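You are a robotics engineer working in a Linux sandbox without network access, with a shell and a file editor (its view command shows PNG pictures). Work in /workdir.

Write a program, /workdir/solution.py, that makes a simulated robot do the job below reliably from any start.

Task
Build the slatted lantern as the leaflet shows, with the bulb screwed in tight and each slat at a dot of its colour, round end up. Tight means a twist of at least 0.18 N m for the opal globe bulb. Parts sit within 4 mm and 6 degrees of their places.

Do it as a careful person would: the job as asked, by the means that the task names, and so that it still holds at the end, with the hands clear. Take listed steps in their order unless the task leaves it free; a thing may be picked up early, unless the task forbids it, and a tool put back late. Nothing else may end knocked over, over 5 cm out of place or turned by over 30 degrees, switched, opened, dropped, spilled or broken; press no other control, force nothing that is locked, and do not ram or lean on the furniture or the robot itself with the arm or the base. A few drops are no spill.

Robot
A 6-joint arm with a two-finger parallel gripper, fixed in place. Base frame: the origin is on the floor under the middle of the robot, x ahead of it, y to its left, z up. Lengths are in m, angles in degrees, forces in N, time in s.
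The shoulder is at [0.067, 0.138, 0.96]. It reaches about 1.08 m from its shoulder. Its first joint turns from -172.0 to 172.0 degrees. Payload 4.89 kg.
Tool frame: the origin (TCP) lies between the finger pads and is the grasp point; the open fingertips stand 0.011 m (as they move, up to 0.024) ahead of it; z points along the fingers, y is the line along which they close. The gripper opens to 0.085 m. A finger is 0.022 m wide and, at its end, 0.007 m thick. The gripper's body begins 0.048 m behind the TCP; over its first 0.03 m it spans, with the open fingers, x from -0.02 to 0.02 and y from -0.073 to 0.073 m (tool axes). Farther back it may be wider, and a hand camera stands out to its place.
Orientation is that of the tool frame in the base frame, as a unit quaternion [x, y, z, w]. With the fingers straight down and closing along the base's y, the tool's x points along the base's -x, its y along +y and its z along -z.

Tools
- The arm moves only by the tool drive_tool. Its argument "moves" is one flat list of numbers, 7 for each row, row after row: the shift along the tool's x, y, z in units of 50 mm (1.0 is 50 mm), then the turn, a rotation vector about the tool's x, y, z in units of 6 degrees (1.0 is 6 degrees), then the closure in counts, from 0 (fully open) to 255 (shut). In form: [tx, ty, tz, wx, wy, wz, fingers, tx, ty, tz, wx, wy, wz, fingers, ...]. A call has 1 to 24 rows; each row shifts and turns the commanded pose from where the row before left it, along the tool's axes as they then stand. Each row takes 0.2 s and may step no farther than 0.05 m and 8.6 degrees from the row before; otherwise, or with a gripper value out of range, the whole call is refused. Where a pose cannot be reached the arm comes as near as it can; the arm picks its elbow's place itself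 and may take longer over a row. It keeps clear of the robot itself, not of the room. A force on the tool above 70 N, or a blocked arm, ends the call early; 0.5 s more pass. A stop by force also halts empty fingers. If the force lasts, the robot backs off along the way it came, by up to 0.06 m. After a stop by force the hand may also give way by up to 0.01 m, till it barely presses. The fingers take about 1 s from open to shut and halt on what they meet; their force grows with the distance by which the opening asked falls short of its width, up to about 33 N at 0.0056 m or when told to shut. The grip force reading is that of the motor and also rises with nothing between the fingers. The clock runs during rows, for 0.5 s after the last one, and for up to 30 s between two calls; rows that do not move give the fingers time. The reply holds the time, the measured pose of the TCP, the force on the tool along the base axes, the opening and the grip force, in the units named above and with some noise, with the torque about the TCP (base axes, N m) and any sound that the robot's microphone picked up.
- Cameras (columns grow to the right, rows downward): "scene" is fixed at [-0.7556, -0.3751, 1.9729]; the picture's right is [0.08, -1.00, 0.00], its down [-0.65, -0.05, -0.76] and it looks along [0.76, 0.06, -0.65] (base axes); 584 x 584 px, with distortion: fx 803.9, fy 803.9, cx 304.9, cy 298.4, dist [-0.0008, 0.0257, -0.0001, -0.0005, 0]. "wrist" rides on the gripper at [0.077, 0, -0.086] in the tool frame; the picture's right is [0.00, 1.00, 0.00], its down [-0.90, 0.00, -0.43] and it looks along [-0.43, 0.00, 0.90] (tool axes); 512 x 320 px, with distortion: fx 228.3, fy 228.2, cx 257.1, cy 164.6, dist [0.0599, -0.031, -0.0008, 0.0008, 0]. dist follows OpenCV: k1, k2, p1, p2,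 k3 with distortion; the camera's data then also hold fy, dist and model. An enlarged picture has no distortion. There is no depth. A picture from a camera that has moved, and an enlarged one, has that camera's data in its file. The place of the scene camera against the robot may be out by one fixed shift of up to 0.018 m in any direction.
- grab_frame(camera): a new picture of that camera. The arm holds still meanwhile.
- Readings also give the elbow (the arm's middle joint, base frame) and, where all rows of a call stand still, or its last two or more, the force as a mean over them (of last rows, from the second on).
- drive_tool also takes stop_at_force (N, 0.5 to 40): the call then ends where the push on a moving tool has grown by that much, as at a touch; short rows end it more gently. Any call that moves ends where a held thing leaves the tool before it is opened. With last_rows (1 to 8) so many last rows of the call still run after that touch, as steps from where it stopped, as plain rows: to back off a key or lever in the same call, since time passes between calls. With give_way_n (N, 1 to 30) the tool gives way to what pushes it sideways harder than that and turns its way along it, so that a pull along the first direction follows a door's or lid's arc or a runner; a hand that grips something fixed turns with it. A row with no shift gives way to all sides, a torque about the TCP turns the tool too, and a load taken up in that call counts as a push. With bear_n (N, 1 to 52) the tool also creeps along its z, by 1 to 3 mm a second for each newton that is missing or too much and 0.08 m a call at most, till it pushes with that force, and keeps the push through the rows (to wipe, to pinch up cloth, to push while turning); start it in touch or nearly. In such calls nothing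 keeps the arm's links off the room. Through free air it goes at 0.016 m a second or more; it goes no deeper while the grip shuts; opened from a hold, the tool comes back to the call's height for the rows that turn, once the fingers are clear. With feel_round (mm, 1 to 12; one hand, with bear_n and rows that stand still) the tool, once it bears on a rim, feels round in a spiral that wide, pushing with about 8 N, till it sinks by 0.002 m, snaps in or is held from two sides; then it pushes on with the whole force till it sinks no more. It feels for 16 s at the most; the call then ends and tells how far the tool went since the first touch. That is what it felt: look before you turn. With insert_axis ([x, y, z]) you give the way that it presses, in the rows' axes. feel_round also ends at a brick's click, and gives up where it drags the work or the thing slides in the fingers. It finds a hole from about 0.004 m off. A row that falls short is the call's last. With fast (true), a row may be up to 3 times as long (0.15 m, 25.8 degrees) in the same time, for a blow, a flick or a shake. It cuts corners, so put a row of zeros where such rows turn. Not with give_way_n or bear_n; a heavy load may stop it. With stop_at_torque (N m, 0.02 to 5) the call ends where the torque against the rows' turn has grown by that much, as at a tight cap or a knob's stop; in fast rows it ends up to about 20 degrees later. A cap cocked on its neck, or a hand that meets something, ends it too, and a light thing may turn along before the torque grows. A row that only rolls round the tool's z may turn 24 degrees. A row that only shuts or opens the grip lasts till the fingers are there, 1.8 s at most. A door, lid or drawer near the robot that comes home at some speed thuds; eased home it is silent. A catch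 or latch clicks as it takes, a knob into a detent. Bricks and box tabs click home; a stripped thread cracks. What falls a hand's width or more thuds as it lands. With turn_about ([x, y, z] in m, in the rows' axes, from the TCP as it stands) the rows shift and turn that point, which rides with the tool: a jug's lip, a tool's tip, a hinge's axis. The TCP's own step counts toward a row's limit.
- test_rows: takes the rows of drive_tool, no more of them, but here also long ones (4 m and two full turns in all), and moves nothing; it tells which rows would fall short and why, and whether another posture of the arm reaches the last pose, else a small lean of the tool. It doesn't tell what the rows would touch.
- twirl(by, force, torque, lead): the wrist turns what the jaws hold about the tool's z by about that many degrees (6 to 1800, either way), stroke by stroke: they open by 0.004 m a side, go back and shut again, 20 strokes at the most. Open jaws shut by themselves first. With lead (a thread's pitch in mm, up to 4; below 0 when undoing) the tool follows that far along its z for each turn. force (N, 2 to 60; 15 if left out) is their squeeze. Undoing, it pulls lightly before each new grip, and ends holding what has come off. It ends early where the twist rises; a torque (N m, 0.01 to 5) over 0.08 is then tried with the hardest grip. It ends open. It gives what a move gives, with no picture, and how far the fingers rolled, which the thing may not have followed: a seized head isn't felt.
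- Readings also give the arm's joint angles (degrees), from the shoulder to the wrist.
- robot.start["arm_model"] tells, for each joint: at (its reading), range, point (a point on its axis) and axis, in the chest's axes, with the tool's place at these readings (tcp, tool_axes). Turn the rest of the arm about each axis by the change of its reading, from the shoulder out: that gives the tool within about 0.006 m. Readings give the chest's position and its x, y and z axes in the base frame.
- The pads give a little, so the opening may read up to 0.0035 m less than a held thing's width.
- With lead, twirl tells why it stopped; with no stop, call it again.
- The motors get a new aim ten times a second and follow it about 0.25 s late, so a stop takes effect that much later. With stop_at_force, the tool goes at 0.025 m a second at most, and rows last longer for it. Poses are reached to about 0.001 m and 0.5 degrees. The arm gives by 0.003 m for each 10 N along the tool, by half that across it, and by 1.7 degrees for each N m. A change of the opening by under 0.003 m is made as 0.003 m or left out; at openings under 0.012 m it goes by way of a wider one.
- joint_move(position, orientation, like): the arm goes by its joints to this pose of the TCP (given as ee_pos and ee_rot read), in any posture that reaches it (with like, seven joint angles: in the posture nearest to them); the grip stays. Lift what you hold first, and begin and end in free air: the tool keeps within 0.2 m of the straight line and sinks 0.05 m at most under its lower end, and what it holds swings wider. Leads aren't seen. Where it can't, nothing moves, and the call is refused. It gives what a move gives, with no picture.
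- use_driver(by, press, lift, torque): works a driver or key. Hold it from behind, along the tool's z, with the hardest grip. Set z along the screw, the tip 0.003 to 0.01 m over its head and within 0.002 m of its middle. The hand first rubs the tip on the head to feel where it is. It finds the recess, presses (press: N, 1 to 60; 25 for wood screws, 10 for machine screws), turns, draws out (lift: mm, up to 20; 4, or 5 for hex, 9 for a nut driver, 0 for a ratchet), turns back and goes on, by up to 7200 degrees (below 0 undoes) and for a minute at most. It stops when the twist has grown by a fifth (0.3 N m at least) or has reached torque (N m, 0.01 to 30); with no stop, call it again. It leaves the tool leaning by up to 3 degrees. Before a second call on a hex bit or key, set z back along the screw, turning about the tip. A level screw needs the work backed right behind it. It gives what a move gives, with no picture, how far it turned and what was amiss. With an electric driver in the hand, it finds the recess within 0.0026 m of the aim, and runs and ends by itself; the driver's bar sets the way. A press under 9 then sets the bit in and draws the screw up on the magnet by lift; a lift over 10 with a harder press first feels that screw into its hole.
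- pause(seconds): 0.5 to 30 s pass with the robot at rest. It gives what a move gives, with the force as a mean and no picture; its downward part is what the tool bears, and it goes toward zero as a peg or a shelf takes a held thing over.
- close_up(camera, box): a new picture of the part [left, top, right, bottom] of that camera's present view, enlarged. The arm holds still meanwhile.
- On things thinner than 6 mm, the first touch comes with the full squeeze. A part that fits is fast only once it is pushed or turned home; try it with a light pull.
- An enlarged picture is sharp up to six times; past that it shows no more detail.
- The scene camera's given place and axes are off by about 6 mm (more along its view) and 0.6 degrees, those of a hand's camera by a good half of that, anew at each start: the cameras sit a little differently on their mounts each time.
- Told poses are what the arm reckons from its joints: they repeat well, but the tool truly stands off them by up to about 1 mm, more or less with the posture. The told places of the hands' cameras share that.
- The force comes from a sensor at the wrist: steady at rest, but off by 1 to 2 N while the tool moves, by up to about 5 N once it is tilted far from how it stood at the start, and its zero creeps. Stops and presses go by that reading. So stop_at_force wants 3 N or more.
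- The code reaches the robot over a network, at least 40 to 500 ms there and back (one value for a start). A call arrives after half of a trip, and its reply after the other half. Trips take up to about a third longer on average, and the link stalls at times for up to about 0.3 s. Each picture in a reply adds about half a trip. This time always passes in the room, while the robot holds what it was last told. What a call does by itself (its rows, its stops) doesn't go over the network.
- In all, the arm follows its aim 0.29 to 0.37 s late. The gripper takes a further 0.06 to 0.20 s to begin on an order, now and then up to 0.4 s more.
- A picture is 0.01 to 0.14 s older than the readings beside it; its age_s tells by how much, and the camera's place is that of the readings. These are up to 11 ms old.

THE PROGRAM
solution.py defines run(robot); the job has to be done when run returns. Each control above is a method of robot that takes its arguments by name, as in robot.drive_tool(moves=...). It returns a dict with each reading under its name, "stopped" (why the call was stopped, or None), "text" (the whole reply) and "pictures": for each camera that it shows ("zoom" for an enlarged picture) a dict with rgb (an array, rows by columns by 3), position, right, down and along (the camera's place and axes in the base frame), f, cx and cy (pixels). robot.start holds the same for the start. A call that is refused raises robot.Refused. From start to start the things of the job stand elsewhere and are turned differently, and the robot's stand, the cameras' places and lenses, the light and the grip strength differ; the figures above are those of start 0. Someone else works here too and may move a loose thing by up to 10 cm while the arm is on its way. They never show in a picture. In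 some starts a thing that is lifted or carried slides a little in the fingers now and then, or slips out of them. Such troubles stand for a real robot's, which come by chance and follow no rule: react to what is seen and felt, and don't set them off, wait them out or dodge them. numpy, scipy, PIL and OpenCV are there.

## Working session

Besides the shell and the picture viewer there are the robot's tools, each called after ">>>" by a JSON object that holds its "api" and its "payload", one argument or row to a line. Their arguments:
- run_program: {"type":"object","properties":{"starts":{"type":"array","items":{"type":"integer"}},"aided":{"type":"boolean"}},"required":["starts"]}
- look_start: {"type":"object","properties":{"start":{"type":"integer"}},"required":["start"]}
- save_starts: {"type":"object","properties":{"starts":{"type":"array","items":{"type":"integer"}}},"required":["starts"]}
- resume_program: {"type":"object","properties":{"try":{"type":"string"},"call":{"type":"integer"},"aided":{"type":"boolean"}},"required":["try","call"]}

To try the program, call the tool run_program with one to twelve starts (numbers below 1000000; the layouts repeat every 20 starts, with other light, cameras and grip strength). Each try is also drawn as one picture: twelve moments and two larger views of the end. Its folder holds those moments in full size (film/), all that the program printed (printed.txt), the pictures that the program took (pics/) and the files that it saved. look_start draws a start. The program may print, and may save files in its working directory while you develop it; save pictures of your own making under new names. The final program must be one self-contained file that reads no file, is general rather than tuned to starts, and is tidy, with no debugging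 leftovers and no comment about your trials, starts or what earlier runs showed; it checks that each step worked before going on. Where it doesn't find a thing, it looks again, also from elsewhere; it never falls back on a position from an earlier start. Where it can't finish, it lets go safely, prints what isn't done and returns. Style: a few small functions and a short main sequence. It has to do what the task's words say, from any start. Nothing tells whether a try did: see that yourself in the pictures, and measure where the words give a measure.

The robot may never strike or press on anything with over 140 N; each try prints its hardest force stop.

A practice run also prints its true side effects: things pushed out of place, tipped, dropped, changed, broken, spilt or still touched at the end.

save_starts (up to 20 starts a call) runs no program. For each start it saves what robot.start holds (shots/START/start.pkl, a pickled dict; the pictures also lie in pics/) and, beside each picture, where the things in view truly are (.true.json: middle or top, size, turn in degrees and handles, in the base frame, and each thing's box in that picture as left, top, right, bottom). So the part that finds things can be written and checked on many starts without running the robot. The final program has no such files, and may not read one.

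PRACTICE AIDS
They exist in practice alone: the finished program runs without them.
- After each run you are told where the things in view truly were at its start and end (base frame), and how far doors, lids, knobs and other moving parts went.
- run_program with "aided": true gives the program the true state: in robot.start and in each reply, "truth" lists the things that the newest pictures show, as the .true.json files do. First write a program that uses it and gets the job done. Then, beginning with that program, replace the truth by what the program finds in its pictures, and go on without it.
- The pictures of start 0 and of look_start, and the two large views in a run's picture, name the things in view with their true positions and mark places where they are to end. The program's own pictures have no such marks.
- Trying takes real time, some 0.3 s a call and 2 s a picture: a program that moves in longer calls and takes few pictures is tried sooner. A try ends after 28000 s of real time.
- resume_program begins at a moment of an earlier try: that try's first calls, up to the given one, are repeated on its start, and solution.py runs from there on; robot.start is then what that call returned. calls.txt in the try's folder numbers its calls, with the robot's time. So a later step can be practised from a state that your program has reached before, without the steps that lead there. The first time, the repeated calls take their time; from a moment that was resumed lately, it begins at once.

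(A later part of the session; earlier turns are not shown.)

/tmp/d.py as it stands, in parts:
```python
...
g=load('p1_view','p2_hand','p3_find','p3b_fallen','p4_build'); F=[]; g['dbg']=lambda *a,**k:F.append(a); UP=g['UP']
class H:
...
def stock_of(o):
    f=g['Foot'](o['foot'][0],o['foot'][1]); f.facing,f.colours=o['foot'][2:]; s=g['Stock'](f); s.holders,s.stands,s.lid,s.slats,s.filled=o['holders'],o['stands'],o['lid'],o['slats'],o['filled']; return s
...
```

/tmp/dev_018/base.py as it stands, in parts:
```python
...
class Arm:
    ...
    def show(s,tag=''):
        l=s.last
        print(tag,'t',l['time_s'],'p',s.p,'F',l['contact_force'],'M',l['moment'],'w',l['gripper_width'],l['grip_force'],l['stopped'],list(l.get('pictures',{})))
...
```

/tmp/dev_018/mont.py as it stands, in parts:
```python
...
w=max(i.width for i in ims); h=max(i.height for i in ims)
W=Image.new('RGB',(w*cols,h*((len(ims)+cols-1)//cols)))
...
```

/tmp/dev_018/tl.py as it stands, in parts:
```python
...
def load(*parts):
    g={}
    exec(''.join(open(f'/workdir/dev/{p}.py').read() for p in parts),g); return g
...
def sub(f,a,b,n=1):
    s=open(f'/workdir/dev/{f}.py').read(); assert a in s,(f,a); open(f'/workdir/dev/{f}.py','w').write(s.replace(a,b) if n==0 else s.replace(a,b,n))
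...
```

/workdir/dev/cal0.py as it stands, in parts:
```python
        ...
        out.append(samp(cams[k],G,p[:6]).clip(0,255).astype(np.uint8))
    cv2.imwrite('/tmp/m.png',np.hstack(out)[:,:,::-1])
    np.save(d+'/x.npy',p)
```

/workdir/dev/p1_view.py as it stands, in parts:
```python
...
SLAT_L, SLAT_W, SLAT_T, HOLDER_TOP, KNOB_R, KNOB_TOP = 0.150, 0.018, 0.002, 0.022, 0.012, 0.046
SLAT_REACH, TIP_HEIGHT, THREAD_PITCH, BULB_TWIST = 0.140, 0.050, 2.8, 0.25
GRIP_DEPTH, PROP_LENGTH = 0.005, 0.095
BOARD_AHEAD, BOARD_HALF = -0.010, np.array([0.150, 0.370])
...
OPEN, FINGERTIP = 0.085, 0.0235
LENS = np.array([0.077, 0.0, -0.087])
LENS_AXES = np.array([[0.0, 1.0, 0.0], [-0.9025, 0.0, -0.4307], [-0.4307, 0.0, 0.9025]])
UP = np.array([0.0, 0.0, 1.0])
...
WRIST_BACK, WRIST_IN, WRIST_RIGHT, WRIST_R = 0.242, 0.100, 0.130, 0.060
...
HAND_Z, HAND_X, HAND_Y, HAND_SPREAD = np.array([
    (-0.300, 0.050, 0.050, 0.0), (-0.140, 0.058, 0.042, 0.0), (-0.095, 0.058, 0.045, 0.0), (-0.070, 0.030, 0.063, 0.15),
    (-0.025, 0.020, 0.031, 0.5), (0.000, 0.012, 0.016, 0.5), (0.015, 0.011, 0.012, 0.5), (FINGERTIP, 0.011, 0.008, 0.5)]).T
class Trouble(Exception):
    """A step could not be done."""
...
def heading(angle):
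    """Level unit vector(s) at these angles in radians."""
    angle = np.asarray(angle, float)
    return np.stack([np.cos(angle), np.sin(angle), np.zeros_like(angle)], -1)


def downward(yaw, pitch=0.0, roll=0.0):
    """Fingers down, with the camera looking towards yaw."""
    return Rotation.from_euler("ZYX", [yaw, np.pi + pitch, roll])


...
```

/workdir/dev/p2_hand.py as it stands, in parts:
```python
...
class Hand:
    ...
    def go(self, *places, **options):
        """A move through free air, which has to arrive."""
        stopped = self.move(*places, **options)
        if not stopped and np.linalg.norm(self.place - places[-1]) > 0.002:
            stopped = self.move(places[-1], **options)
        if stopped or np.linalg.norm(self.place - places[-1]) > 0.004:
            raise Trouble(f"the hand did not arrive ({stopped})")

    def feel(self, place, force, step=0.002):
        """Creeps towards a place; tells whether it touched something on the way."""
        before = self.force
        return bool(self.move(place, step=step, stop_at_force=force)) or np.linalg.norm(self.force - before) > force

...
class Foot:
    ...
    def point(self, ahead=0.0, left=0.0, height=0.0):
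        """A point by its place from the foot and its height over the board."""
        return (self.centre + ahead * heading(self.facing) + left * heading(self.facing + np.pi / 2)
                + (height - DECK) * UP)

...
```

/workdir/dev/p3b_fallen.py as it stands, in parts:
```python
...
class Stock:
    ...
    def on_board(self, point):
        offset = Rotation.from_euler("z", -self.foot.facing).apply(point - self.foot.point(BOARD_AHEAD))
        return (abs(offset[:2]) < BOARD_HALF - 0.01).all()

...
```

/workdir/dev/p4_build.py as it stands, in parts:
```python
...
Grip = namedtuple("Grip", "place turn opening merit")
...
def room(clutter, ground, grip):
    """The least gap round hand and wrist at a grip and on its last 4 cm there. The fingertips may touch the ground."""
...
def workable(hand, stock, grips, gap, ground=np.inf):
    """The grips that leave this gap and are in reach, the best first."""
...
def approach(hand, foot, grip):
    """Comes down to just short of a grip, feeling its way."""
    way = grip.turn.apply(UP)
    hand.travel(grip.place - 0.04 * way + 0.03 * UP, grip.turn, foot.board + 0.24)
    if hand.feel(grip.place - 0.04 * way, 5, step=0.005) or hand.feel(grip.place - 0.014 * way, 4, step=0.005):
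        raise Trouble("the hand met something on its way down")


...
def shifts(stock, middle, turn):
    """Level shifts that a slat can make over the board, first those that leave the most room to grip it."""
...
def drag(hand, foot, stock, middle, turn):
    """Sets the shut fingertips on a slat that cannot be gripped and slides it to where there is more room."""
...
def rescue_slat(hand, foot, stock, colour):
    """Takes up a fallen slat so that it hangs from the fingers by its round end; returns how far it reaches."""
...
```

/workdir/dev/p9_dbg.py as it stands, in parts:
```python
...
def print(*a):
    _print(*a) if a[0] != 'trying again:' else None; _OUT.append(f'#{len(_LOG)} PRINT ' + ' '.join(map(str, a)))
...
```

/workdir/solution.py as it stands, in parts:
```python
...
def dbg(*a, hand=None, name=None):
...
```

```bash
cd /workdir; cat dev/p4_build.py
```

```text
# ---------------------------------------------------------------- bulb, tube and lid

def track_foot(hand, foot):
    """Measures the foot again, since it has some play and the bulb's twist may have turned it."""
    look_inside(hand, foot)
    adjust(hand, foot, [sight_dots(hand, foot, 2.4, 0.01)], False)
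    dbg("foot", foot.centre * 1e3, np.degrees(foot.angle))


def let_go(hand, foot):
    """Lowers what the fingers still hold till it touches, opens them and brings the hand back over the foot."""
    if 0.001 < hand.width and hand.opening < hand.width - 0.001:
        hand.feel(hand.at_height(foot.board + 0.02), 4, step=0.005)
    hand.grip(min(hand.width + 0.012, OPEN))
    hand.move(hand.at_height(max(hand.aim[2], foot.board + 0.24)), step=0.02, rest=0)
    hand.move(foot.point(height=0.24), turn=downward(foot.facing))


def find_round(hand, foot, stock, part):
    """Looks for a round part on the board, if need be from a second line, and then from close by."""
    stock.review(hand, anywhere=not stock.filled.any())
    score, rim = locate_round(stock.views, foot, part)
    if score < 0.66:
        score, rim = locate_round(stock.views + survey(hand, foot, 0.06), foot, part)
    dbg("located", part.name, score)
    if score > 0.5:
        hand.travel(rim + 0.08 * UP, downward(foot.facing - np.pi / 2), foot.board + 0.22)
        rim = measure_round(hand, foot, part, rim, 0.03)
    if score <= 0.5 or rim is None:
        raise Trouble(f"the {part.name} is not to be seen")
    return rim


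def lift_round(hand, foot, part, rim):
    hand.opening = min(part.width + 0.025, OPEN)
    hand.go(hand.aim * UP + rim * (1 - UP), turn=downward(foot.facing))
    if hand.feel(rim + part.grip * UP, 5, step=0.005):
        raise Trouble(f"the fingers met something on the way to the {part.name}")
    if abs(hand.grip(part.squeeze) - part.width) > 0.003:
        raise Trouble(f"the {part.name} is not between the fingers")
    dbg("gripped", hand=hand, name=part.name)
    hand.go(hand.aim + 0.03 * UP, step=0.01, rest=0)


def lower_round(hand, part, rim):
    """Brings the held part's rim down to this place, trying all round it if it stops short; tells if it got there."""
    seat = rim + part.grip * UP + SKEW(part)
    hand.travel(seat + part.entry * UP, hand.aim_turn, hand.aim[2], step=0.025)
    dbg("hover", hand=hand, name=part.name)
    for aside in 0.0035 * heading(np.radians([0, 180, 60, 240, 120, 300, 0])):
        hand.feel(hand.at_height(seat[2] - 0.003), part.push, step=0.0025)
        dbg("set", (hand.place - seat) * 1e3, hand.force, hand=hand, name=part.name)
        if hand.place[2] < seat[2] + part.slack:
            return True
        clear = max(hand.place[2] + 0.004, seat[2] + 0.026)
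        hand.go(hand.at_height(clear), (seat + aside) * (1 - UP) + clear * UP, step=0.01)
    return False


def screw_in(hand, foot):
    """Lets the bulb settle in its socket and turns it till it is tight. If it jams at once, it is undone first."""
    def twirl(by, **options):
        reading = hand.robot.twirl(by=by, force=15, lead=np.sign(by) * THREAD_PITCH, **options)
        hand.take_reading(reading, "twirled")
        dbg("twirl", reading["fingers rolled"], reading["stopped"], hand=hand, name="bulb")
        return "torque asked" in (reading["stopped"] or "") and reading["fingers rolled"] > 180 + JAM()

    for _ in range(3):
        hand.grip(BULB.width + 0.008)
        hand.go(foot.point(height=BULB.fitted + BULB.grip + 0.003), step=0.005)
        dbg("settled", hand=hand, name="bulb")
        if twirl(1080, torque=BULB_TWIST):
            return
        twirl(-720)
    hand.grip(BULB.width + 0.008)
    raise Trouble("the bulb does not go down its thread")


def move_round(hand, foot, stock, part, rim):
    """Takes a round part low round the holders to the foot's front, then up and into its seat, or else back."""
    lift_round(hand, foot, part, rim)
    if np.linalg.norm((rim - foot.centre)[:2]) > 0.05:
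        stock.stands += [rim] * (part is not LID)
        posts = [(holder, 0.07) for holder in stock.holders] + [(foot.centre, 0.125)]
        dbg("carry", part.name)
        hand.go(*free_path(hand.aim, foot.point(-0.135), posts), step=0.025, rest=0)
    if not lower_round(hand, part, foot.point(height=part.fitted)):
        hand.go(hand.at_height(foot.board + 0.27))
        lower_round(hand, part, rim)
        raise Trouble(f"the {part.name} did not go into its seat")
    if part is BULB:
        screw_in(hand, foot)
    hand.grip(min(part.width + 0.025, OPEN))


def fit_round(hand, foot, stock, part):
    """Fits the bulb, the tube or the lid. One that is then seen off the lantern's middle is set anew."""
    seat, rim = foot.point(height=part.fitted), None
    for _ in range(5):
        try:
            move_round(hand, foot, stock, part, find_round(hand, foot, stock, part) if rim is None else rim)
            placed = True
        except Trouble as trouble:
            print("trying again:", trouble)
            dbg("LOST", hand=hand, name=part.name)
            placed = False
        let_go(hand, foot)
        rim = measure_round(hand, foot, part, seat, 0.015)
        if placed and (part is BULB or rim is None or np.linalg.norm(rim - seat) < 0.003):
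            return
    raise Trouble(f"the {part.name} is not in its place")


# ---------------------------------------------------------------- taking up a fallen slat

Grip = namedtuple("Grip", "place turn opening merit")


def wrist_joints(grip):
    """Where the wrist's three joints are at a grip."""
    way = grip.turn.apply(UP)
    last = grip.place - WRIST_BACK * way
    left = heading(np.arctan2(last[1], last[0]) + np.arccos(min(WRIST_RIGHT / np.hypot(*last[:2]), 1)))
    middle = last - WRIST_IN * np.cross(way, left) / np.linalg.norm(np.cross(way, left))
    return last, middle, middle - WRIST_RIGHT * left


def room(clutter, ground, grip):
    """The least gap round hand and wrist at a grip and on its last 4 cm there. The fingertips may touch the ground."""
    wide = HAND_Y + HAND_SPREAD * grip.opening
    corners = np.vstack([np.stack([x * HAND_X, y * wide, HAND_Z], 1)[:-1] for x in (-1, 1) for y in (-1, 1)])
    gaps = [grip.place[2] + grip.turn.apply(corners)[:, 2].min() - ground + GRIP_DEPTH]
    balls = [(grip.place + grip.turn.apply(LENS - 0.01 * LENS_AXES[2]), 0.025)] + [(joint, WRIST_R) for joint in wrist_joints(grip)]
    gaps += [min(np.linalg.norm(clutter - ball, axis=1).min(), ball[2] - ground) - radius for ball, radius in balls]
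    for back in (0.0, 0.02, 0.04):
        x, y, z = ((clutter - grip.place) @ grip.turn.as_matrix() + back * UP).T
        gaps.append(np.max([abs(x) - np.interp(z, HAND_Z, HAND_X), abs(y) - np.interp(z, HAND_Z, wide), z - FINGERTIP], 0).min())
    return min(gaps)


def handy(grip):
    """Whether the fingers point well enough down and the wrist is far from its stop."""
    yaw = (grip.turn * downward(0).inv()).as_euler("ZYX")[0]
    return np.cos(yaw - np.arctan2(grip.place[1], grip.place[0])) > -0.6 and grip.turn.apply(UP)[2] < -0.37


def workable(hand, stock, grips, gap, ground=np.inf):
    """The grips that leave this gap and are in reach, the best first."""
    clutter, board = stock.clutter(), stock.foot.board
    rated = [(room(clutter, min(ground, board), grip), grip) for grip in filter(handy, grips)]
    for free, grip in sorted(rated, key=lambda pair: -min(pair[0], 0.01) - pair[1].merit):
        before = grip.place - 0.04 * grip.turn.apply(UP)
        if free > gap and hand.reaches(before * (1 - UP) + (board + 0.24) * UP, before, grip.place, turn=grip.turn):
            dbg("workable", len(rated), free * 1e3)
            yield grip


def face_grips(middle, turn):
    """Ways to take a slat by its faces from beyond its round end."""
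    for overlap in (0.02, 0.03):
        for side in "xy":
            place = middle + turn.apply(UP) * (SLAT_L / 2 - overlap + FINGERTIP)
            yield Grip(place, turn * Rotation.from_euler(side, np.pi), 0.012, overlap / 10)


def edge_grips(middle, turn):
    """Ways to take a slat by its edges with the corners of the fingertips, which get under the edge of a flat one."""
    for along, slant, side in product(np.linspace(-0.06, 0.06, 13), (-60, -45, -30, -20, 20, 30, 45, 60), (-90, 90)):
        held = turn * Rotation.from_euler("XZ", [90 + slant, side], degrees=True)
        corner = min(held.apply([[x, 0, FINGERTIP] for x in (-HAND_X[-1], HAND_X[-1])]), key=lambda c: c @ turn.apply([0, 1, 0]))
        yield Grip(middle + turn.apply([0, -GRIP_DEPTH, along]) - corner, held, SLAT_W + 0.008, -abs(along) / 30 - abs(slant - 30) / 30000)


def props(hand, stock):
    """Poses of a slat that leans on the lid's knob so that the hand can get at its round end."""
    clutter = stock.clutter()
    clutter = clutter[np.linalg.norm((clutter - stock.lid)[:, :2], axis=1) > LID.radius + 0.002]
    for way in heading(np.radians(np.arange(0, 360, 15))):
        turn = lying(np.sqrt(PROP_LENGTH ** 2 - KNOB_TOP ** 2) * way + KNOB_TOP * UP)
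        middle = stock.lid + KNOB_TOP * UP - KNOB_R * way + turn.apply([0, SLAT_T, SLAT_L / 2 - PROP_LENGTH])
        x, _, z = turn.inv().apply(clutter - middle).T
        free = np.maximum(abs(x) - SLAT_W / 2, abs(z) - SLAT_L / 2).min() > 0.005
        if free and stock.on_board(middle - SLAT_L / 2 * turn.apply(UP)):
            if next(workable(hand, stock, face_grips(middle, turn), 0.004), None):
                yield middle, turn


def carried(grip, pose, goal):
    """The hand's pose when the slat in this grip has gone from one pose to another. Fingers near the vertical are best."""
    change = goal[1] * pose[1].inv()
    turn = change * grip.turn
    return Grip(goal[0] + change.apply(grip.place - pose[0]), turn, grip.opening, -turn.apply(UP)[2] / 200)


def approach(hand, foot, grip):
    """Comes down to just short of a grip, feeling its way."""
    way = grip.turn.apply(UP)
    hand.travel(grip.place - 0.04 * way + 0.03 * UP, grip.turn, foot.board + 0.24)
    if hand.feel(grip.place - 0.04 * way, 5, step=0.005) or hand.feel(grip.place - 0.014 * way, 4, step=0.005):
        raise Trouble("the hand met something on its way down")


def take(hand, foot, grip, width, squeeze):
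    """Closes the fingers on a slat at this grip, or on the ground short of it, and lifts it over all else."""
    hand.opening = grip.opening
    approach(hand, foot, grip)
    if hand.feel(grip.place, 3, step=0.001):
        hand.move(hand.aim - 0.001 * UP, rest=3)
    dbg("at grip", grip.turn.inv().apply(hand.place - grip.place) * 1e3, hand.force)
    if abs(hand.grip(squeeze) - width) > 0.0015:
        raise Trouble("the fallen slat is not between the fingers")
    dbg("taken", hand=hand, name="slat")
    taken = grip._replace(place=hand.place, turn=hand.turn)
    hand.go(hand.aim + 0.02 * UP, step=0.005, rest=0)
    hand.go(hand.at_height(foot.board + 0.24), step=0.03)
    return taken


def plan_prop(hand, stock, pose):
    """A grip on a slat's edges and a pose on the lid's knob that it can be brought to, or None."""
    goals = list(props(hand, stock))
    return next(((grip, goal) for gap in (0.005, 0.001) for grip in workable(hand, stock, edge_grips(*pose), gap, lower_end(*pose))
                 for goal in sorted(goals, key=lambda goal: -carried(grip, pose, goal).merit)
                 if next(workable(hand, stock, [carried(grip, pose, goal)], gap), None)), None)


def prop_up(hand, foot, pose, grip, goal):
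    """Takes a slat by its edges and leans it on the lid's knob."""
    dbg("edge grip", pose[1].inv().apply(grip.place - pose[0]) * 1e3, "tilt", np.degrees(np.arccos(-grip.turn.apply(UP)[2])), "way", np.degrees(np.arctan2(*goal[1].apply(UP)[1::-1]) - foot.facing))
    rest = carried(take(hand, foot, grip, SLAT_W, SLAT_W - 0.003), pose, goal)
    approach(hand, foot, rest)
    hand.feel(rest.place - 0.001 * UP, 3)
    dbg("laid", (hand.place - rest.place) * 1e3, hand.force, hand=hand, name="slat")
    hand.grip(grip.opening)
    hand.go(hand.aim - 0.04 * rest.turn.apply(UP), step=0.01, rest=0)


def shifts(stock, middle, turn):
    """Level shifts that a slat can make over the board, first those that leave the most room to grip it."""
    clutter, board = stock.clutter(), stock.foot.board
    low, outline = KDTree(clutter[clutter[:, 2] < board + 0.03, :2]), middle + turn.apply(slat_rim(np.zeros(1))[0])

    def gap(shift):
        return min(low.query((outline + shift)[:, :2])[0].min(), 0.004)

    def gain(shift):
        grips = filter(handy, edge_grips(middle + shift, lying(turn.apply(UP))))
        return np.sort([min(room(clutter, board, grip), 0.01) for grip in grips])[-20:].mean() - np.linalg.norm(shift) / 100

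    ways = [length * way for length in (0.03, 0.06) for way in heading(np.radians(np.arange(0, 360, 30)))]
    return sorted((shift for shift in ways if stock.on_board(middle + shift)
                   and min(gap(shift * share) for share in (0.25, 0.5, 0.75, 1)) > gap(0) - 0.002), key=gain, reverse=True)


def drag(hand, foot, stock, middle, turn):
    """Sets the shut fingertips on a slat that cannot be gripped and slides it to where there is more room."""
    clutter, touches = stock.clutter(), []
    for along, yaw, pitch in product(np.linspace(-0.06, 0.06, 5), np.radians(np.arange(0, 360, 30)), np.linspace(-0.7, 0.7, 5)):
        spot = middle + turn.apply(UP) * along
        tip = downward(yaw, pitch).apply([np.sign(pitch) * -HAND_X[-1], 0, FINGERTIP])
        touches.append(Grip(spot - tip, downward(yaw, pitch), 0.0, -spot[2] / 2 - abs(along) / 30 - abs(pitch) / 300))
    for shift in shifts(stock, middle, turn):
        clear = (touch for touch in touches if room(clutter, foot.board, touch._replace(place=touch.place + shift)) > 0.002)
        touch = next(workable(hand, stock, clear, 0.002), None)
        if touch:
            dbg("drag", shift * 1e3, turn.inv().apply(touch.place - middle) * 1e3, "tilt", np.degrees(np.arccos(-touch.turn.apply(UP)[2])))
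            hand.opening = 0.0
            approach(hand, foot, touch._replace(place=touch.place + 0.005 * UP))
            hand.feel(touch.place + 0.015 * UP, 4)
            hand.feel(touch.place - 0.008 * UP, 5, step=0.001)
            dbg("pressed", (hand.place - touch.place) * 1e3, hand.force)
            hand.feel(hand.aim + shift, 12, step=0.004)
            dbg("dragged", (hand.place - touch.place) * 1e3, hand.force, hand=hand, name="slat")
            hand.go(hand.aim - 0.04 * touch.turn.apply(UP), step=0.01, rest=0)
            return
    raise Trouble("there is no room to take up the fallen slat")


def rescue_slat(hand, foot, stock, colour):
    """Takes up a fallen slat so that it hangs from the fingers by its round end; returns how far it reaches."""
    pose = find_fallen(hand, foot, stock, colour)
    for _ in range(5):
        grip = next(workable(hand, stock, face_grips(*pose), 0.001), None)
        if grip:
            taken = take(hand, foot, grip, SLAT_T, 0.0)
            hand.go(hand.aim, turn=downward((taken.turn * downward(0).inv()).as_euler("ZYX")[0]))
            return np.linalg.norm(pose[0] - taken.place) + SLAT_L / 2
        plan = None if FORCE_DRAG() else plan_prop(hand, stock, pose)
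        if plan:
            prop_up(hand, foot, pose, *plan)
        else:
            drag(hand, foot, stock, *pose)
        hand.move(hand.at_height(foot.board + 0.23), rest=0)
        hand.opening = OPEN
        score, *pose = measure_fallen(hand, foot, stock, colour, *plan[1]) if plan else (0.0,)
        if score < 0.33:
            stock.review(hand)
            pose = find_fallen(hand, foot, stock, colour)
    raise Trouble(f"the fallen {colour} slat could not be taken up")


# ---------------------------------------------------------------- slats

def draw_slat(hand, foot, stock, colour, slot):
    """Draws the nearest slat of this colour out of its holder; returns how far it reaches from the TCP."""
    hand.opening = 0.0135
    stock.slats[colour].sort(key=lambda top: -np.linalg.norm(top - foot.slot(slot)))
    top = stock.slats[colour].pop()
    found = measure_slat(hand, foot, colour, top)
    if found is None:
        stock.holders = [holder for holder in stock.holders if not stock.over_holder(top, [holder])]
        raise Trouble(f"the {colour} slat is not where it was seen")
    top, yaw = found
    hand.go(top + 0.032 * UP, turn=downward(yaw))
    if hand.feel(hand.at_height(foot.board + SLAT_REACH), 5, step=0.005):
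        raise Trouble("the fingers met something on the way to the slat")
    if not 0.001 < hand.grip(0.0) < 0.003:
        raise Trouble("the slat is not between the fingers")
    dbg("gripped", hand=hand, name="slat")
    hand.go(hand.aim + TIP_HEIGHT * UP, step=0.0125)
    return SLAT_REACH


def aim_tip(hand, foot, slot, tip):
    """Steers the slat's lower end over the slot, going by the slot's own dot."""
    outward = heading(foot.angle_of(slot))
    steps = np.array([[x, y, 0] for x in range(-12, 13) for y in range(-12, 13)]) / 1e3
    for _ in range(4):
        view = hand.look(foot.slot(slot, DOT_RING), 6)
        dot, radius, misfit = fit_circle(view, foot.slot(slot, DOT_RING), DOT_R, 0.0022)
        left = (dot - (DOT_RING - SLOT_RING) * outward - hand.place - hand.turn.apply(tip)) * (1 - UP)
        dbg("aim", (dot - foot.slot(slot, DOT_RING))[:2] * 1e3, radius * 1e3, misfit * 1e3, left @ outward * 1e3, np.cross(outward, left)[2] * 1e3)
        if misfit > 0.0002 or abs(radius - DOT_R) > 0.0004:
            raise Trouble("the slot's dot is not to be seen")
        if abs(left @ outward) < 0.0006 and np.linalg.norm(left) < 0.0009:
            return
        rest = left - steps
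        hand.go(hand.aim + steps[(np.linalg.norm(rest, axis=1) + np.abs(rest @ outward)).argmin()], rest=4)


def insert_slat(hand, foot, stock, slot, reach):
    """Carries the held slat low round the others, brings it in from outside the ring and lowers it into the slot."""
    turn = downward(nearest_turn(foot.angle_of(slot) + np.pi / 2, foot.facing, np.pi))
    outside = foot.slot(slot, 0.078) * (1 - UP)
    reach = see_reach(hand, reach)
    start = hand.at_height(max(hand.aim[2], foot.board + TIP_HEIGHT + reach))
    dbg("carry")
    posts = [(top, 0.028) for top in stock.tops()] + [(foot.centre, 0.068)]
    hand.go(start, *free_path(start, outside, posts), step=0.025, rest=0)
    hand.go(hand.aim, turn=turn, rest=3)
    dbg("held", hand=hand, name="slat")
    reach = see_reach(hand, reach)
    for _ in range(4):
        height = foot.board + TIP_HEIGHT + reach
        hand.go(hand.at_height(height), outside + height * UP, turn=turn, step=0.02, rest=3)
        tip = see_tip(hand, reach)
        hand.go((foot.slot(slot) - turn.apply(tip)) * (1 - UP) + height * UP, step=0.015, rest=0)
        if not hand.feel(hand.at_height(foot.centre[2] + reach + 0.005), 5, step=0.005):
            aim_tip(hand, foot, slot, tip)
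            hand.feel(hand.at_height(foot.centre[2] + reach - 0.014), 9)
        depth = foot.centre[2] + reach - hand.place[2]
        dbg("inserted", depth * 1e3, hand.force, hand=hand, name="slat")
        if depth > 0.011:
            hand.grip(0.0085)
            hand.go(hand.at_height(foot.board + 0.2), step=0.02, rest=0)
            return
        reach -= depth
    raise Trouble("the slat does not go into its slot")


def fit_slat(hand, foot, stock, colour, fallen):
    """Brings one slat to the next empty slot of its colour; tells whether one more is then seen to stand."""
    slot, before = stock.empty(colour)[0], stock.filled.sum()
    dbg("SLOT", slot, colour, "RESCUE" * fallen)
    try:
        reach = rescue_slat(hand, foot, stock, colour) if fallen else draw_slat(hand, foot, stock, colour, slot)
        insert_slat(hand, foot, stock, slot, reach)
    except Trouble as trouble:
        print("trying again:", trouble)
        dbg("LOST", hand=hand, name="slat")
        let_go(hand, foot)
    stock.filled = standing_slots(hand, foot)
    return stock.filled.sum() == before + 1


def fit_slats(hand, foot, stock):
    """Fills the slots colour by colour. A fallen slat is taken up first; if that fails, it waits for the others."""
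    stock.review(hand, anywhere=True)
    failures = dict.fromkeys(COLOURS, 0)
    for _ in range(36):
        due = [colour for colour in COLOURS if stock.empty(colour) and (stock.slats[colour] or failures[colour] < 4)]
        if not due:
            break
        colour = due[0]
        fallen = len(stock.slats[colour]) < len(stock.empty(colour)) and failures[colour] < 4
        if not fit_slat(hand, foot, stock, colour, fallen):
            failures[colour] += fallen
            stock.review(hand, anywhere=fallen and failures[colour] % 2 == 0)
        elif fallen:
            failures[colour] = 0
        else:
            failures = {colour: min(count, 3) for colour, count in failures.items()}
    if not stock.filled.all():
        raise Trouble(f"{12 - stock.filled.sum()} of the slats are not in their slots")


def run(robot):
    hand, foot, todo = Hand(robot), None, ["bulb", "tube", "slats", "lid"]
    try:
        foot = find_foot(hand)
        dbg("foot", foot.centre * 1e3, np.degrees(foot.angle), np.degrees(foot.facing), hand.mount[:3] * 1e3, np.degrees(hand.mount[3:]))
        stock = Stock(foot)
        fit_round(hand, foot, stock, BULB)
        todo.remove("bulb")
        track_foot(hand, foot)
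        fit_round(hand, foot, stock, TUBE)
        todo.remove("tube")
        fit_slats(hand, foot, stock)
        todo.remove("slats")
        fit_round(hand, foot, stock, LID)
        todo.remove("lid")
    except (Trouble, robot.Refused) as trouble:
        print(f"not done: {', '.join(todo)} ({trouble})")
        dbg("end", hand=hand, name="")
    if foot:
        let_go(hand, foot)
        hand.move(foot.point(-0.15, height=0.32))
```

```bash
cd /workdir; cat /tmp/c.py; echo ------; cat /tmp/d.py; echo ------; cat dev/tl.py; echo -----; cat dev/ev.sh; cat dev/x_pinch.py; ls runs | tail -20; nproc
```

```text
from tl import *
g=load('p1_view','p2_hand','p3_find','p3b_fallen'); g['dbg']=lambda *a,**k:None; UP=g['UP']
out=[]
for d in sorted(glob.glob('/workdir/runs/02[269]_start*')):
    run=d.split('/')[-1]; txt=open(d+'/dbg.txt').read()
    if 'RESCUE' not in txt: continue
    L,txt,foot,view=setup(run,g); filled=np.zeros(12,bool); fresh=False; first=None
    fl=[l for l in txt.split('\n') if ' foot [' in l]; n=[float(x) for x in re.findall(r'-?\d+\.\d+',fl[-1])]; foot.centre=np.array(n[:3])/1e3; foot.angle=np.radians(n[3])
    i0=[k for k,(m,a,r) in enumerate(L) if m=='close_up'][1:8]
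    foot.colours=g['read_dots'](foot,[(view(k+1),0,0) for k in i0])
    for l in txt.split('\n'):
        if ' standing ' in l: filled=np.array(l.split('[')[1][:-1].split(),float)>.6
        if ' stock ' in l: si=int(l.split()[0][1:])
        if re.search(r'SLOT \d+ \w+ $',l): fresh=True
        m=re.match(r'#(\d+) fallen (\w+) (\S+) \[(.*?)\] tilt (\S+) way (\S+) true (.*)',l)
        if m and fresh and float(m[3])>.2:
            mid=np.array(m[4].split(),float)/1e3; T=eval(m[7])
            if not T or min(np.linalg.norm(mid-c) for c,_ in T)>.008 or any(o['run']==run and np.linalg.norm(o['mid']-mid)<.07 and o['col']==m[2] for o in out): continue
            fresh=False
            if run=='029_start1' and int(m[1])>300: continue
            t,w=np.radians([float(m[5]),float(m[6])]); way=np.array([np.sin(t)*np.cos(w),np.sin(t)*np.sin(w),np.cos(t)])
            vs=[view(si-2*k) for k in range(6)]; sp=g['spot_slats'](vs,foot)
            P=lambda u,v: foot.point()+((u-25)*U+v*V)/1e3
            slats={c:[P(u,v)+.15*UP for u,v in SL[c] if any(cc==c and np.linalg.norm(tp-P(u,v)-.15*UP)<.011 for cc,tp in sp)] for c in SL}
            out.append(dict(run=run,i=int(m[1]),col=m[2],mid=mid,way=way,filled=filled.copy(),slats=slats,foot=(foot.centre,foot.angle,foot.facing,foot.colours),holders=[P(u,v) for c in SL for u,v in SL[c]],lid=P(80,-304),stands=[P(-5,304),P(-65,-310)]))
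pickle.dump(out,open('/tmp/falls.pkl','wb')); print(len(out))
------
from tl import *
g=load('p1_view','p2_hand','p3_find','p3b_fallen','p4_build'); F=[]; g['dbg']=lambda *a,**k:F.append(a); UP=g['UP']
class H:
    def reaches(s,*p,turn): return True
def stock_of(o):
    f=g['Foot'](o['foot'][0],o['foot'][1]); f.facing,f.colours=o['foot'][2:]; s=g['Stock'](f); s.holders,s.stands,s.lid,s.slats,s.filled=o['holders'],o['stands'],o['lid'],o['slats'],o['filled']; return s
if __name__=='__main__':
  for o in pickle.load(open('/tmp/falls.pkl','rb')):
    s=stock_of(o); pose=o['mid'],g['lying'](o['way']); d=o['mid']-s.foot.point(); cl=s.clutter()
    best=max(g['room'](cl,min(g['lower_end'](*pose),s.foot.board),x) for x in g['edge_grips'](*pose) if g['handy'](x))
    face=next(g['workable'](H(),s,g['face_grips'](*pose),.001),None)
    plan=g['plan_prop'](H(),s,pose)
    print(o['run'],o['i'],o['col'],'u %d v %d z %d'%(d@U*1e3+25,d@V*1e3,d[2]*1e3),'way',np.array([o['way']@U,o['way']@V,o['way'][2]]),'in',s.filled.sum(),'room %.0f'%(best*1e3),'FACE'*bool(face),'ok' if plan else 'NOPLAN')
------
import sys,pickle,json,time,glob
sys.path.insert(0,'/workdir/dev')
import numpy as np
np.set_printoptions(precision=2,suppress=True,linewidth=200)
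def load(*parts):
    g={}
    exec(''.join(open(f'/workdir/dev/{p}.py').read() for p in parts),g); return g
U=np.array([1,-1,0])/2**.5; V=np.array([1,1,0])/2**.5
SL={'red':[(40,172),(-40,-130),(-40,130),(40,-172)],'plain':[(-40,-172),(-40,-214),(40,-214),(-40,172)],'blue':[(40,130),(40,214),(40,-130),(-40,214)]}
import cv2
def log(run):
    st,L=pickle.load(open(glob.glob(f'/workdir/runs/{run}*/log.pkl')[0],'rb'))
    for n,k,r in L:
        for p in r['pictures'].values(): p['rgb']=cv2.imdecode(p['rgb'],1)
    return st,L
def pic(L,i):
    """picture of call number i (1-based)"""
    return next(iter(L[i-1][2]['pictures'].values()))
def show(ims,cols=3,sc=1):
    from PIL import Image
    import os
    fs=[]
    for k,im in enumerate(ims):
        Image.fromarray(np.clip(im,0,255).astype(np.uint8)).save(f'/tmp/_{k}.png'); fs.append(f'/tmp/_{k}.png')
    os.system(f'python /workdir/dev/mont.py {cols} {sc} '+' '.join(fs))
def sub(f,a,b,n=1):
    s=open(f'/workdir/dev/{f}.py').read(); assert a in s,(f,a); open(f'/workdir/dev/{f}.py','w').write(s.replace(a,b) if n==0 else s.replace(a,b,n))
import re
def setup(run,g):
    st,L=log(run); txt=open(glob.glob(f'/workdir/runs/{run}*/dbg.txt')[0]).read()
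    n=[float(x) for x in re.findall(r'-?\d+\.\d+',[l for l in txt.split('\n') if ' foot [' in l][0])]
    foot=g['Foot'](np.array(n[:3])/1e3,np.radians(n[3])); foot.facing=np.radians(n[4]); mount=np.r_[np.array(n[5:8])/1e3,np.radians(n[8:11])]
    i=[k for k,(m,a,r) in enumerate(L) if m=='grab_frame' and a['camera']=='wrist'][0]+1
    grey=np.median(g['View'](pic(L,i)).tints()[:200],(0,1))
    return L,txt,foot,lambda j:g['View'](pic(L,j),mount,grey)
-----
for d in /workdir/runs/$1; do echo "== $(basename $d)"; grep -E '^#[0-9]+ (SLOT.*RESCUE|fallen|edge grip|at grip|laid|drag|pressed|dragged|PRINT|inserted (-|[0-9]\.|10))' $d/dbg.txt | sed -E 's/PRINT trying again: /! /; s/the hand did not arrive //; s/: the held thing left the tool//; s/ \| w .*//; s/\.([0-9])[0-9]\b/.\1/g' | cut -c1-${2:-150} | head -${3:-40}; done


def run(robot):
    hand = Hand(robot); hand.opening = 0.026
    top = hand.aim.copy(); base = hand.aim_turn; tip = top + base.apply([0, 0, 0.024])
    def truth():
        r = robot.grab_frame(camera="wrist")
        return [(x["centre"], x["tilt"]) for x in r["truth"] if x["name"] == "blue slat" and x["tilt"] > 2]
    print([(t["name"], t.get("size"), t.get("top"), t.get("centre")) for t in robot.start["truth"] if "board" in t["name"] or "leaflet" in t["name"]])
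    for slant, press, ask in ((0, 10, 0.0165), (0, 10, 0.0), (-15, 1, 0.016), (-30, 1, 0.016), (-45, 1, 0.016), (-45, 4, 0.016), (-45, 4, 0.0), (20, 2, 0.016)):
        turn = base * Rotation.from_euler("y", -slant, degrees=True)
        corner = turn.apply([[0.011, 0, 0.024], [-0.011, 0, 0.024]]); corner = corner[corner[:, 2].argmin()]
        start = tip - corner - base.apply([0.01, 0, 0]) * 0
        hand.move(start, turn=turn)
        hand.feel(start - 0.014 * UP, 3, step=0.001)
        z = hand.place[2]
        hand.move(hand.aim - 0.001 * press * UP, rest=3)
        f = hand.force[2]
        w = hand.grip(ask)
        s = f"slant {slant} press {press} ask {ask} z0 {z + corner[2]:.4f} f {f} -> w {w} dz {hand.place[2] - z:.4f} f {hand.force[2]} grip {hand.reading['grip_force']}"
        st = hand.move(hand.aim + 0.02 * UP, step=0.005)
        print(s, "| lifted", hand.width, (st or "")[:30], truth())
        hand.feel(start - 0.014 * UP, 3, step=0.002)
        hand.grip(0.026)
        hand.move(start)
025_start6
026_start0
026_start2
026_start3
026_start5
026_start6
026_start7
027_start0
027_start14
027_start4
027_start7
028_start0
028_start14
028_start7
029_start1
029_start17
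029_start18
029_start19
029_start5
029_start7
2
```

View /workdir/start0/pics/000_scene.png

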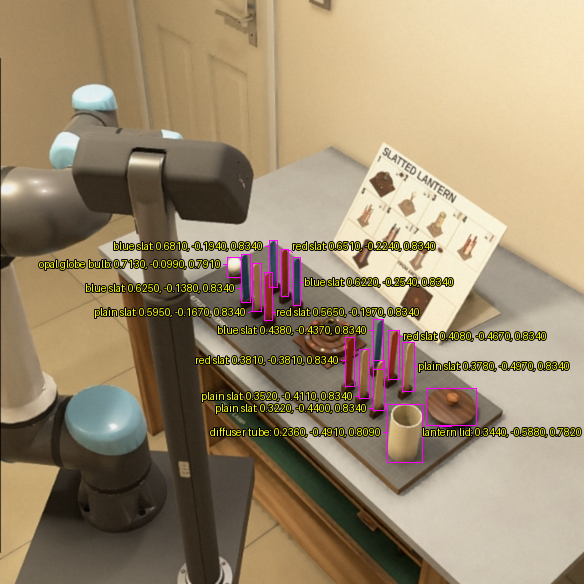

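```bash
cd /workdir/dev; cat /tmp/py; time /tmp/py /tmp/d.py
```

```text
#!/bin/bash
PYTHONPATH=$PYTHONPATH:/workdir/dev exec python "$@"
022_start3 338 plain u -26 v -130 z 24 way [-0.02  1.   -0.01] in 7 room 9  ok
022_start6 465 blue u -40 v 94 z 3 way [-0.74 -0.67  0.01] in 11 room 12  ok
026_start2 140 red u -36 v 48 z 21 way [ 0.22 -0.95  0.23] in 0 room 3  ok
026_start2 280 red u -50 v -35 z 2 way [-0.12  0.99 -0.  ] in 2 room -1  NOPLAN
026_start2 642 red u 87 v -271 z 36 way [-0.23 -0.86  0.45] in 5 room 16 FACE ok
026_start2 744 plain u 31 v -68 z 69 way [0.01 0.38 0.93] in 7 room 12  ok
026_start2 943 blue u -8 v 92 z 6 way [-0.47 -0.88  0.05] in 11 room 3  ok
026_start5 457 red u -51 v 44 z 3 way [-0.06 -1.    0.  ] in 5 room 10  ok
026_start6 304 red u 37 v -141 z 76 way [0.01 0.2  0.98] in 2 room 4  ok
029_start17 408 plain u 72 v -85 z 16 way [-0.01  0.99  0.17] in 6 room -3  NOPLAN
029_start17 1730 blue u 104 v 35 z 2 way [ 0.43 -0.9   0.  ] in 7 room 3  ok
029_start17 1990 plain u 80 v -272 z 37 way [ 0.   -0.89  0.46] in 9 room 19 FACE ok
029_start17 2093 blue u 141 v -82 z 2 way [ 0.64 -0.77 -0.01] in 11 room 2  ok
029_start18 367 plain u -41 v -42 z 8 way [-0.01  1.    0.08] in 5 room 3  ok
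029_start18 1532 plain u -54 v 52 z 8 way [-0.16  0.98 -0.07] in 6 room 6  NOPLAN
029_start18 3374 blue u -10 v 131 z 3 way [-0.4  -0.92  0.01] in 10 room 5  ok
029_start5 405 plain u 53 v -158 z 68 way [-0.05  0.41  0.91] in 6 room 22  ok
029_start5 578 plain u 65 v -129 z 6 way [-0.01  1.    0.04] in 7 room 0  NOPLAN
029_start7 246 red u -24 v 44 z 10 way [-0.48 -0.88  0.06] in 2 room -2  NOPLAN
029_start7 465 red u 64 v -82 z 19 way [0.   0.97 0.23] in 3 room -17  NOPLAN
029_start7 2511 red u 136 v -153 z 2 way [-0.01  1.   -0.  ] in 6 room 11  ok
029_start7 2694 red u 86 v -274 z 37 way [-0.22 -0.86  0.47] in 7 room 20 FACE ok
real	1m39.033s
user	1m21.669s
sys	0m16.859s
```

```bash
cd /workdir/dev; cp p4_build.py old/p4_build_029.py; cp p3_find.py old/p3_find_029.py; cat > /tmp/e.py <<'EOF'
from tl import *
s=open('/workdir/dev/p4_build.py').read()
a,b=s.index('def shifts('),s.index('def rescue_slat(')
s=s[:a]+'''def rakes(stock, middle, turn):
    """Ways to set an edge of the shut fingertips behind a slat and draw it into the open. The hand leans that way."""
    axis, clutter, board = turn.apply(UP), stock.clutter(), stock.foot.board
    for along, side in product(np.linspace(-0.06, 0.06, 9), (-np.pi / 2, np.pi / 2)):
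        angle = np.arctan2(axis[1], axis[0]) + side
        start = middle + along * axis - (SLAT_W / 2 + 0.005) * heading(angle)
        start[2] = max(start[2] - GRIP_DEPTH, board)
        end = start + RAKE * heading(angle)
        gain = np.linalg.norm((clutter - end)[:, :2], axis=1).min()
        for slant, yaw in product(np.radians([15, 30, 45]), range(4)) if gain > 0.03 and stock.on_board(end) else ():
            lean = Rotation.from_euler("ZY", [angle, slant])
            edge = lean.apply([HAND_Y[-1] if yaw % 2 else HAND_X[-1], 0, -FINGERTIP])
            grip = Grip(start - edge, lean * downward(yaw * np.pi / 2), 0.0, gain / 5 - abs(along) / 20 - slant / 300)
            if room(clutter, board, grip._replace(place=end - edge)) > 0.002:
                yield grip


def rake(hand, foot, stock, pose):
    """Draws a slat that cannot be gripped where it lies to where there is more room."""
    grip = next(workable(hand, stock, rakes(stock, *pose), 0.001), None)
    if grip is None:
        raise Trouble("there is no room to take up the fallen slat")
    way = -grip.turn.apply(UP) * (1 - UP)
    dbg("rake", pose[1].inv().apply(grip.place + grip.turn.apply(UP) * FINGERTIP - pose[0]) * 1e3, way, grip.merit * 1e3)
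    hand.opening = 0.0
    approach(hand, foot, grip._replace(place=grip.place + 0.008 * UP))
    hand.feel(grip.place + 0.008 * UP, 4)
    hand.feel(grip.place - 0.003 * UP, 3, step=0.001)
    dbg("pressed", (hand.place - grip.place) * 1e3, hand.force)
    hand.feel(hand.aim + RAKE * way / np.linalg.norm(way), 5, step=0.004)
    dbg("dragged", (hand.place - grip.place) * 1e3, hand.force, hand=hand, name="slat")
    hand.go(hand.aim + 0.01 * UP, hand.aim + 0.01 * UP - 0.03 * grip.turn.apply(UP), step=0.01, rest=0)


'''+s[b:]
s=s.replace('drag(hand, foot, stock, *pose)','rake(hand, foot, stock, pose)')
open('/workdir/dev/p4_build.py','w').write(s)
sub('p1_view','GRIP_DEPTH, PROP_LENGTH = 0.005, 0.095','GRIP_DEPTH, PROP_LENGTH, RAKE = 0.005, 0.095, 0.055')
EOF
/tmp/py /tmp/e.py
cat > /tmp/d2.py <<'EOF'
import sys; sys.path.insert(0,'/tmp')
from d import *
for o in pickle.load(open('/tmp/falls.pkl','rb')):
    s=stock_of(o); pose=o['mid'],g['lying'](o['way']); d=o['mid']-s.foot.point(); t=time.time()
    R=list(g['rakes'](s,*pose)); F.clear(); W=list(g['workable'](H(),s,R,.001))
    txt=''
    if W:
        x=W[0]; tip=x.place+x.turn.apply(UP)*.0235-s.foot.point(); w=-x.turn.apply(UP)
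        txt='tip u %d v %d lean (%.2f %.2f) room %.0f merit %.0f'%(tip@U*1e3+25,tip@V*1e3,w@U,w@V,F[0][2],x.merit*1e3)
    print(o['run'],o['i'],'u %d v %d z %d'%(d@U*1e3+25,d@V*1e3,d[2]*1e3),np.array([o['way']@U,o['way']@V,o['way'][2]]),len(R),len(W),txt,'%.1fs'%(time.time()-t))
EOF
/tmp/py /tmp/d2.py
```

```text
022_start3 338 u -26 v -130 z 24 [-0.02  1.   -0.01] 24 12 tip u -6 v -85 lean (-0.50 -0.01) room 10 merit 4 0.4s
022_start6 465 u -40 v 94 z 3 [-0.74 -0.67  0.01] 36 22 tip u -68 v 35 lean (-0.17 0.19) room 13 merit 10 0.6s
026_start2 140 u -36 v 48 z 21 [ 0.22 -0.95  0.23] 72 33 tip u -22 v 96 lean (-0.25 -0.06) room 12 merit 8 1.1s
026_start2 280 u -50 v -35 z 2 [-0.12  0.99 -0.  ] 108 15 tip u -22 v -92 lean (-0.26 -0.03) room 12 merit 4 1.5s
026_start2 642 u 87 v -271 z 36 [-0.23 -0.86  0.45] 8 2 tip u 77 v -227 lean (0.48 -0.13) room 12 merit 3 0.3s
026_start2 744 u 31 v -68 z 69 [0.01 0.38 0.93] 3 0  0.2s
026_start2 943 u -8 v 92 z 6 [-0.47 -0.88  0.05] 33 0  0.4s
026_start5 457 u -51 v 44 z 3 [-0.06 -1.    0.  ] 106 23 tip u -27 v 87 lean (-0.50 0.03) room 10 merit 6 1.5s
026_start6 304 u 37 v -141 z 76 [0.01 0.2  0.98] 0 0  0.1s
029_start17 408 u 72 v -85 z 16 [-0.01  0.99  0.17] 15 0  0.6s
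029_start17 1730 u 104 v 35 z 2 [ 0.43 -0.9   0.  ] 7 2 tip u 58 v 79 lean (0.23 0.11) room 3 merit 7 0.5s
029_start17 1990 u 80 v -272 z 37 [ 0.   -0.89  0.46] 7 3 tip u 58 v -232 lean (0.26 0.00) room 1 merit 3 0.3s
029_start17 2093 u 141 v -82 z 2 [ 0.64 -0.77 -0.01] 46 7 tip u 148 v -57 lean (-0.39 -0.32) room 9 merit 6 0.8s
029_start18 367 u -41 v -42 z 8 [-0.01  1.    0.08] 104 23 tip u -16 v -86 lean (-0.26 -0.00) room 9 merit 6 1.3s
029_start18 1532 u -54 v 52 z 8 [-0.16  0.98 -0.07] 105 20 tip u -38 v 85 lean (-0.49 -0.08) room 11 merit 10 1.3s
029_start18 3374 u -10 v 131 z 3 [-0.4  -0.92  0.01] 12 0  0.2s
029_start5 405 u 53 v -158 z 68 [-0.05  0.41  0.91] 68 4 tip u 33 v -167 lean (0.50 0.05) room 5 merit 6 1.1s
029_start5 578 u 65 v -129 z 6 [-0.01  1.    0.04] 21 0  0.7s
029_start7 246 u -24 v 44 z 10 [-0.48 -0.88  0.06] 56 0  0.6s
029_start7 465 u 64 v -82 z 19 [0.   0.97 0.23] 12 0  0.6s
029_start7 2511 u 136 v -153 z 2 [-0.01  1.   -0.  ] 6 4 tip u 158 v -198 lean (-0.26 -0.00) room 5 merit 6 0.9s
029_start7 2694 u 86 v -274 z 37 [-0.22 -0.86  0.47] 12 9 tip u 75 v -216 lean (0.25 -0.06) room 14 merit 5 0.3s
```

```bash
cd /workdir/dev; cat > /tmp/d3.py <<'EOF'
import sys; sys.path.insert(0,'/tmp')
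from d import *
import matplotlib; matplotlib.use('Agg'); import matplotlib.pyplot as plt
globals().update({k:g[k] for k in 'HAND_X HAND_Y HAND_Z HAND_SPREAD FINGERTIP LENS LENS_AXES WRIST_R heading Rotation downward Grip SLAT_W GRIP_DEPTH'.split()})
def why(cl,grip,s):
    wide=HAND_Y+HAND_SPREAD*grip.opening; out=[]
    balls=[(grip.place+grip.turn.apply(LENS-0.01*LENS_AXES[2]),0.025)]+[(j,WRIST_R) for j in g['wrist_joints'](grip)]
    for n,(b,r) in zip(['cam','w3','w2','w1'],balls):
        d=np.linalg.norm(cl-b,axis=1)-r; out.append((d.min(),n,cl[d.argmin()]))
    for back in (0,.02,.04):
        x,y,z=((cl-grip.place)@grip.turn.as_matrix()+back*UP).T
        d=np.max([abs(x)-np.interp(z,HAND_Z,HAND_X),abs(y)-np.interp(z,HAND_Z,wide),z-FINGERTIP],0); out.append((d.min(),'body z%d'%(z[d.argmin()]*1e3),cl[d.argmin()]))
    m=min(out,key=lambda o:o[0]); p=m[2]-s.foot.point()
    return m[0],'%.0f %s at u%d v%d h%d'%(m[0]*1e3,m[1],p@U*1e3+25,p@V*1e3,p[2]*1e3)
O=[o for o in pickle.load(open('/tmp/falls.pkl','rb')) if (o['run'],o['i']) in [('029_start17',408),('029_start5',578),('029_start7',246),('029_start7',465),('026_start2',943),('029_start18',3374)]]
fig,ax=plt.subplots(2,3,figsize=(13,11))
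for o,a in zip(O,ax.ravel()):
    s=stock_of(o); pose=o['mid'],g['lying'](o['way']); cl=s.clutter(); p=(cl-s.foot.point())*1e3
    k=p[:,2].argsort(); a.scatter(-(p@V)[k],(p@U+25)[k],c=p[k,2],s=2,vmax=150); r=(pose[0]+pose[1].apply(g['slat_rim'](np.zeros(1))[0])-s.foot.point())*1e3
    a.scatter(-(r@V),r@U+25,c='r',s=4); a.set_aspect(1); a.set_xlim(-240,240); a.set_ylim(-140,220); a.set_title(o['run']+' %d'%o['i'])
    R=list(g['rakes'](s,*pose)); W=sorted([why(cl,x,s)+(g['handy'](x),) for x in R],reverse=True); print(o['run'],o['i'],[w[1:] for w in W[:4]])
plt.tight_layout(); plt.savefig('/tmp/m.png',dpi=80)
EOF
/tmp/py /tmp/d3.py
```

```text
Traceback (most recent call last):
  File "/tmp/d3.py", line 3, in <module>
    import matplotlib; matplotlib.use('Agg'); import matplotlib.pyplot as plt
    ^^^^^^^^^^^^^^^^^
ModuleNotFoundError: No module named 'matplotlib'
```

```bash
cd /workdir/dev; python - <<'EOF'
s=open('/tmp/d3.py').read()
s=s.replace("import matplotlib; matplotlib.use('Agg'); import matplotlib.pyplot as plt\n","")
s=s[:s.index('fig,ax=')]+'''ims=[]
for o in O:
    s=stock_of(o); pose=o['mid'],g['lying'](o['way']); cl=s.clutter(); p=(cl-s.foot.point())*1e3
    im=np.full((360,480,3),255,np.uint8)
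    for q in p[p[:,2].argsort()]: cv2.circle(im,(int(240-q@V),int(220-q@U-25)),1,(0,int(200-min(q[2],150)*1.3),int(255-min(q[2],150))),-1)
    for q in (pose[0]+pose[1].apply(g['slat_rim'](np.zeros(1))[0])-s.foot.point())*1e3: cv2.circle(im,(int(240-q@V),int(220-q@U-25)),1,(255,0,0),-1)
    cv2.putText(im,o['run']+' %d'%o['i'],(5,350),0,.5,(0,0,0)); ims.append(im)
    R=list(g['rakes'](s,*pose)); W=sorted([why(cl,x,s)+(g['handy'](x),) for x in R],reverse=True); print(o['run'],o['i'],[w[1:] for w in W[:4]])
show(ims,3,1)
'''
open('/tmp/d3.py','w').write(s)
EOF
/tmp/py /tmp/d3.py
```

```text
026_start2 943 [('-4 body z18 at u-25 v32 h11', np.True_), ('-4 body z18 at u-25 v32 h11', np.False_), ('-5 body z18 at u-16 v47 h11', np.False_), ('-5 body z18 at u-16 v47 h11', np.True_)]
029_start17 408 [('-12 body z-92 at u49 v-129 h134', np.True_), ('-12 body z-80 at u34 v-42 h128', np.True_), ('-12 body z-80 at u34 v-42 h128', np.True_), ('-12 cam at u68 v-5 h128', np.True_)]
029_start18 3374 [('0 body z22 at u-16 v59 h11', np.True_), ('0 body z22 at u-16 v59 h11', np.True_), ('-1 body z22 at u-16 v59 h11', np.False_), ('-1 body z22 at u-16 v59 h11', np.True_)]
029_start5 578 [('-0 body z2 at u52 v-177 h22', np.True_), ('-0 body z2 at u52 v-177 h22', np.True_), ('-4 body z-69 at u48 v-131 h118', np.True_), ('-14 body z-97 at u46 v-128 h130', np.True_)]
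029_start7 246 [('-2 body z21 at u-43 v-16 h11', np.False_), ('-2 body z21 at u-43 v-16 h11', np.True_), ('-2 body z16 at u-29 v-12 h28', np.False_), ('-2 body z16 at u-29 v-12 h28', np.True_)]
029_start7 465 [('-11 body z-106 at u49 v-129 h150', np.True_), ('-11 body z-106 at u49 v-129 h150', np.True_), ('-15 body z-68 at u49 v-129 h109', np.True_), ('-21 body z-90 at u49 v-129 h130', np.True_)]
```

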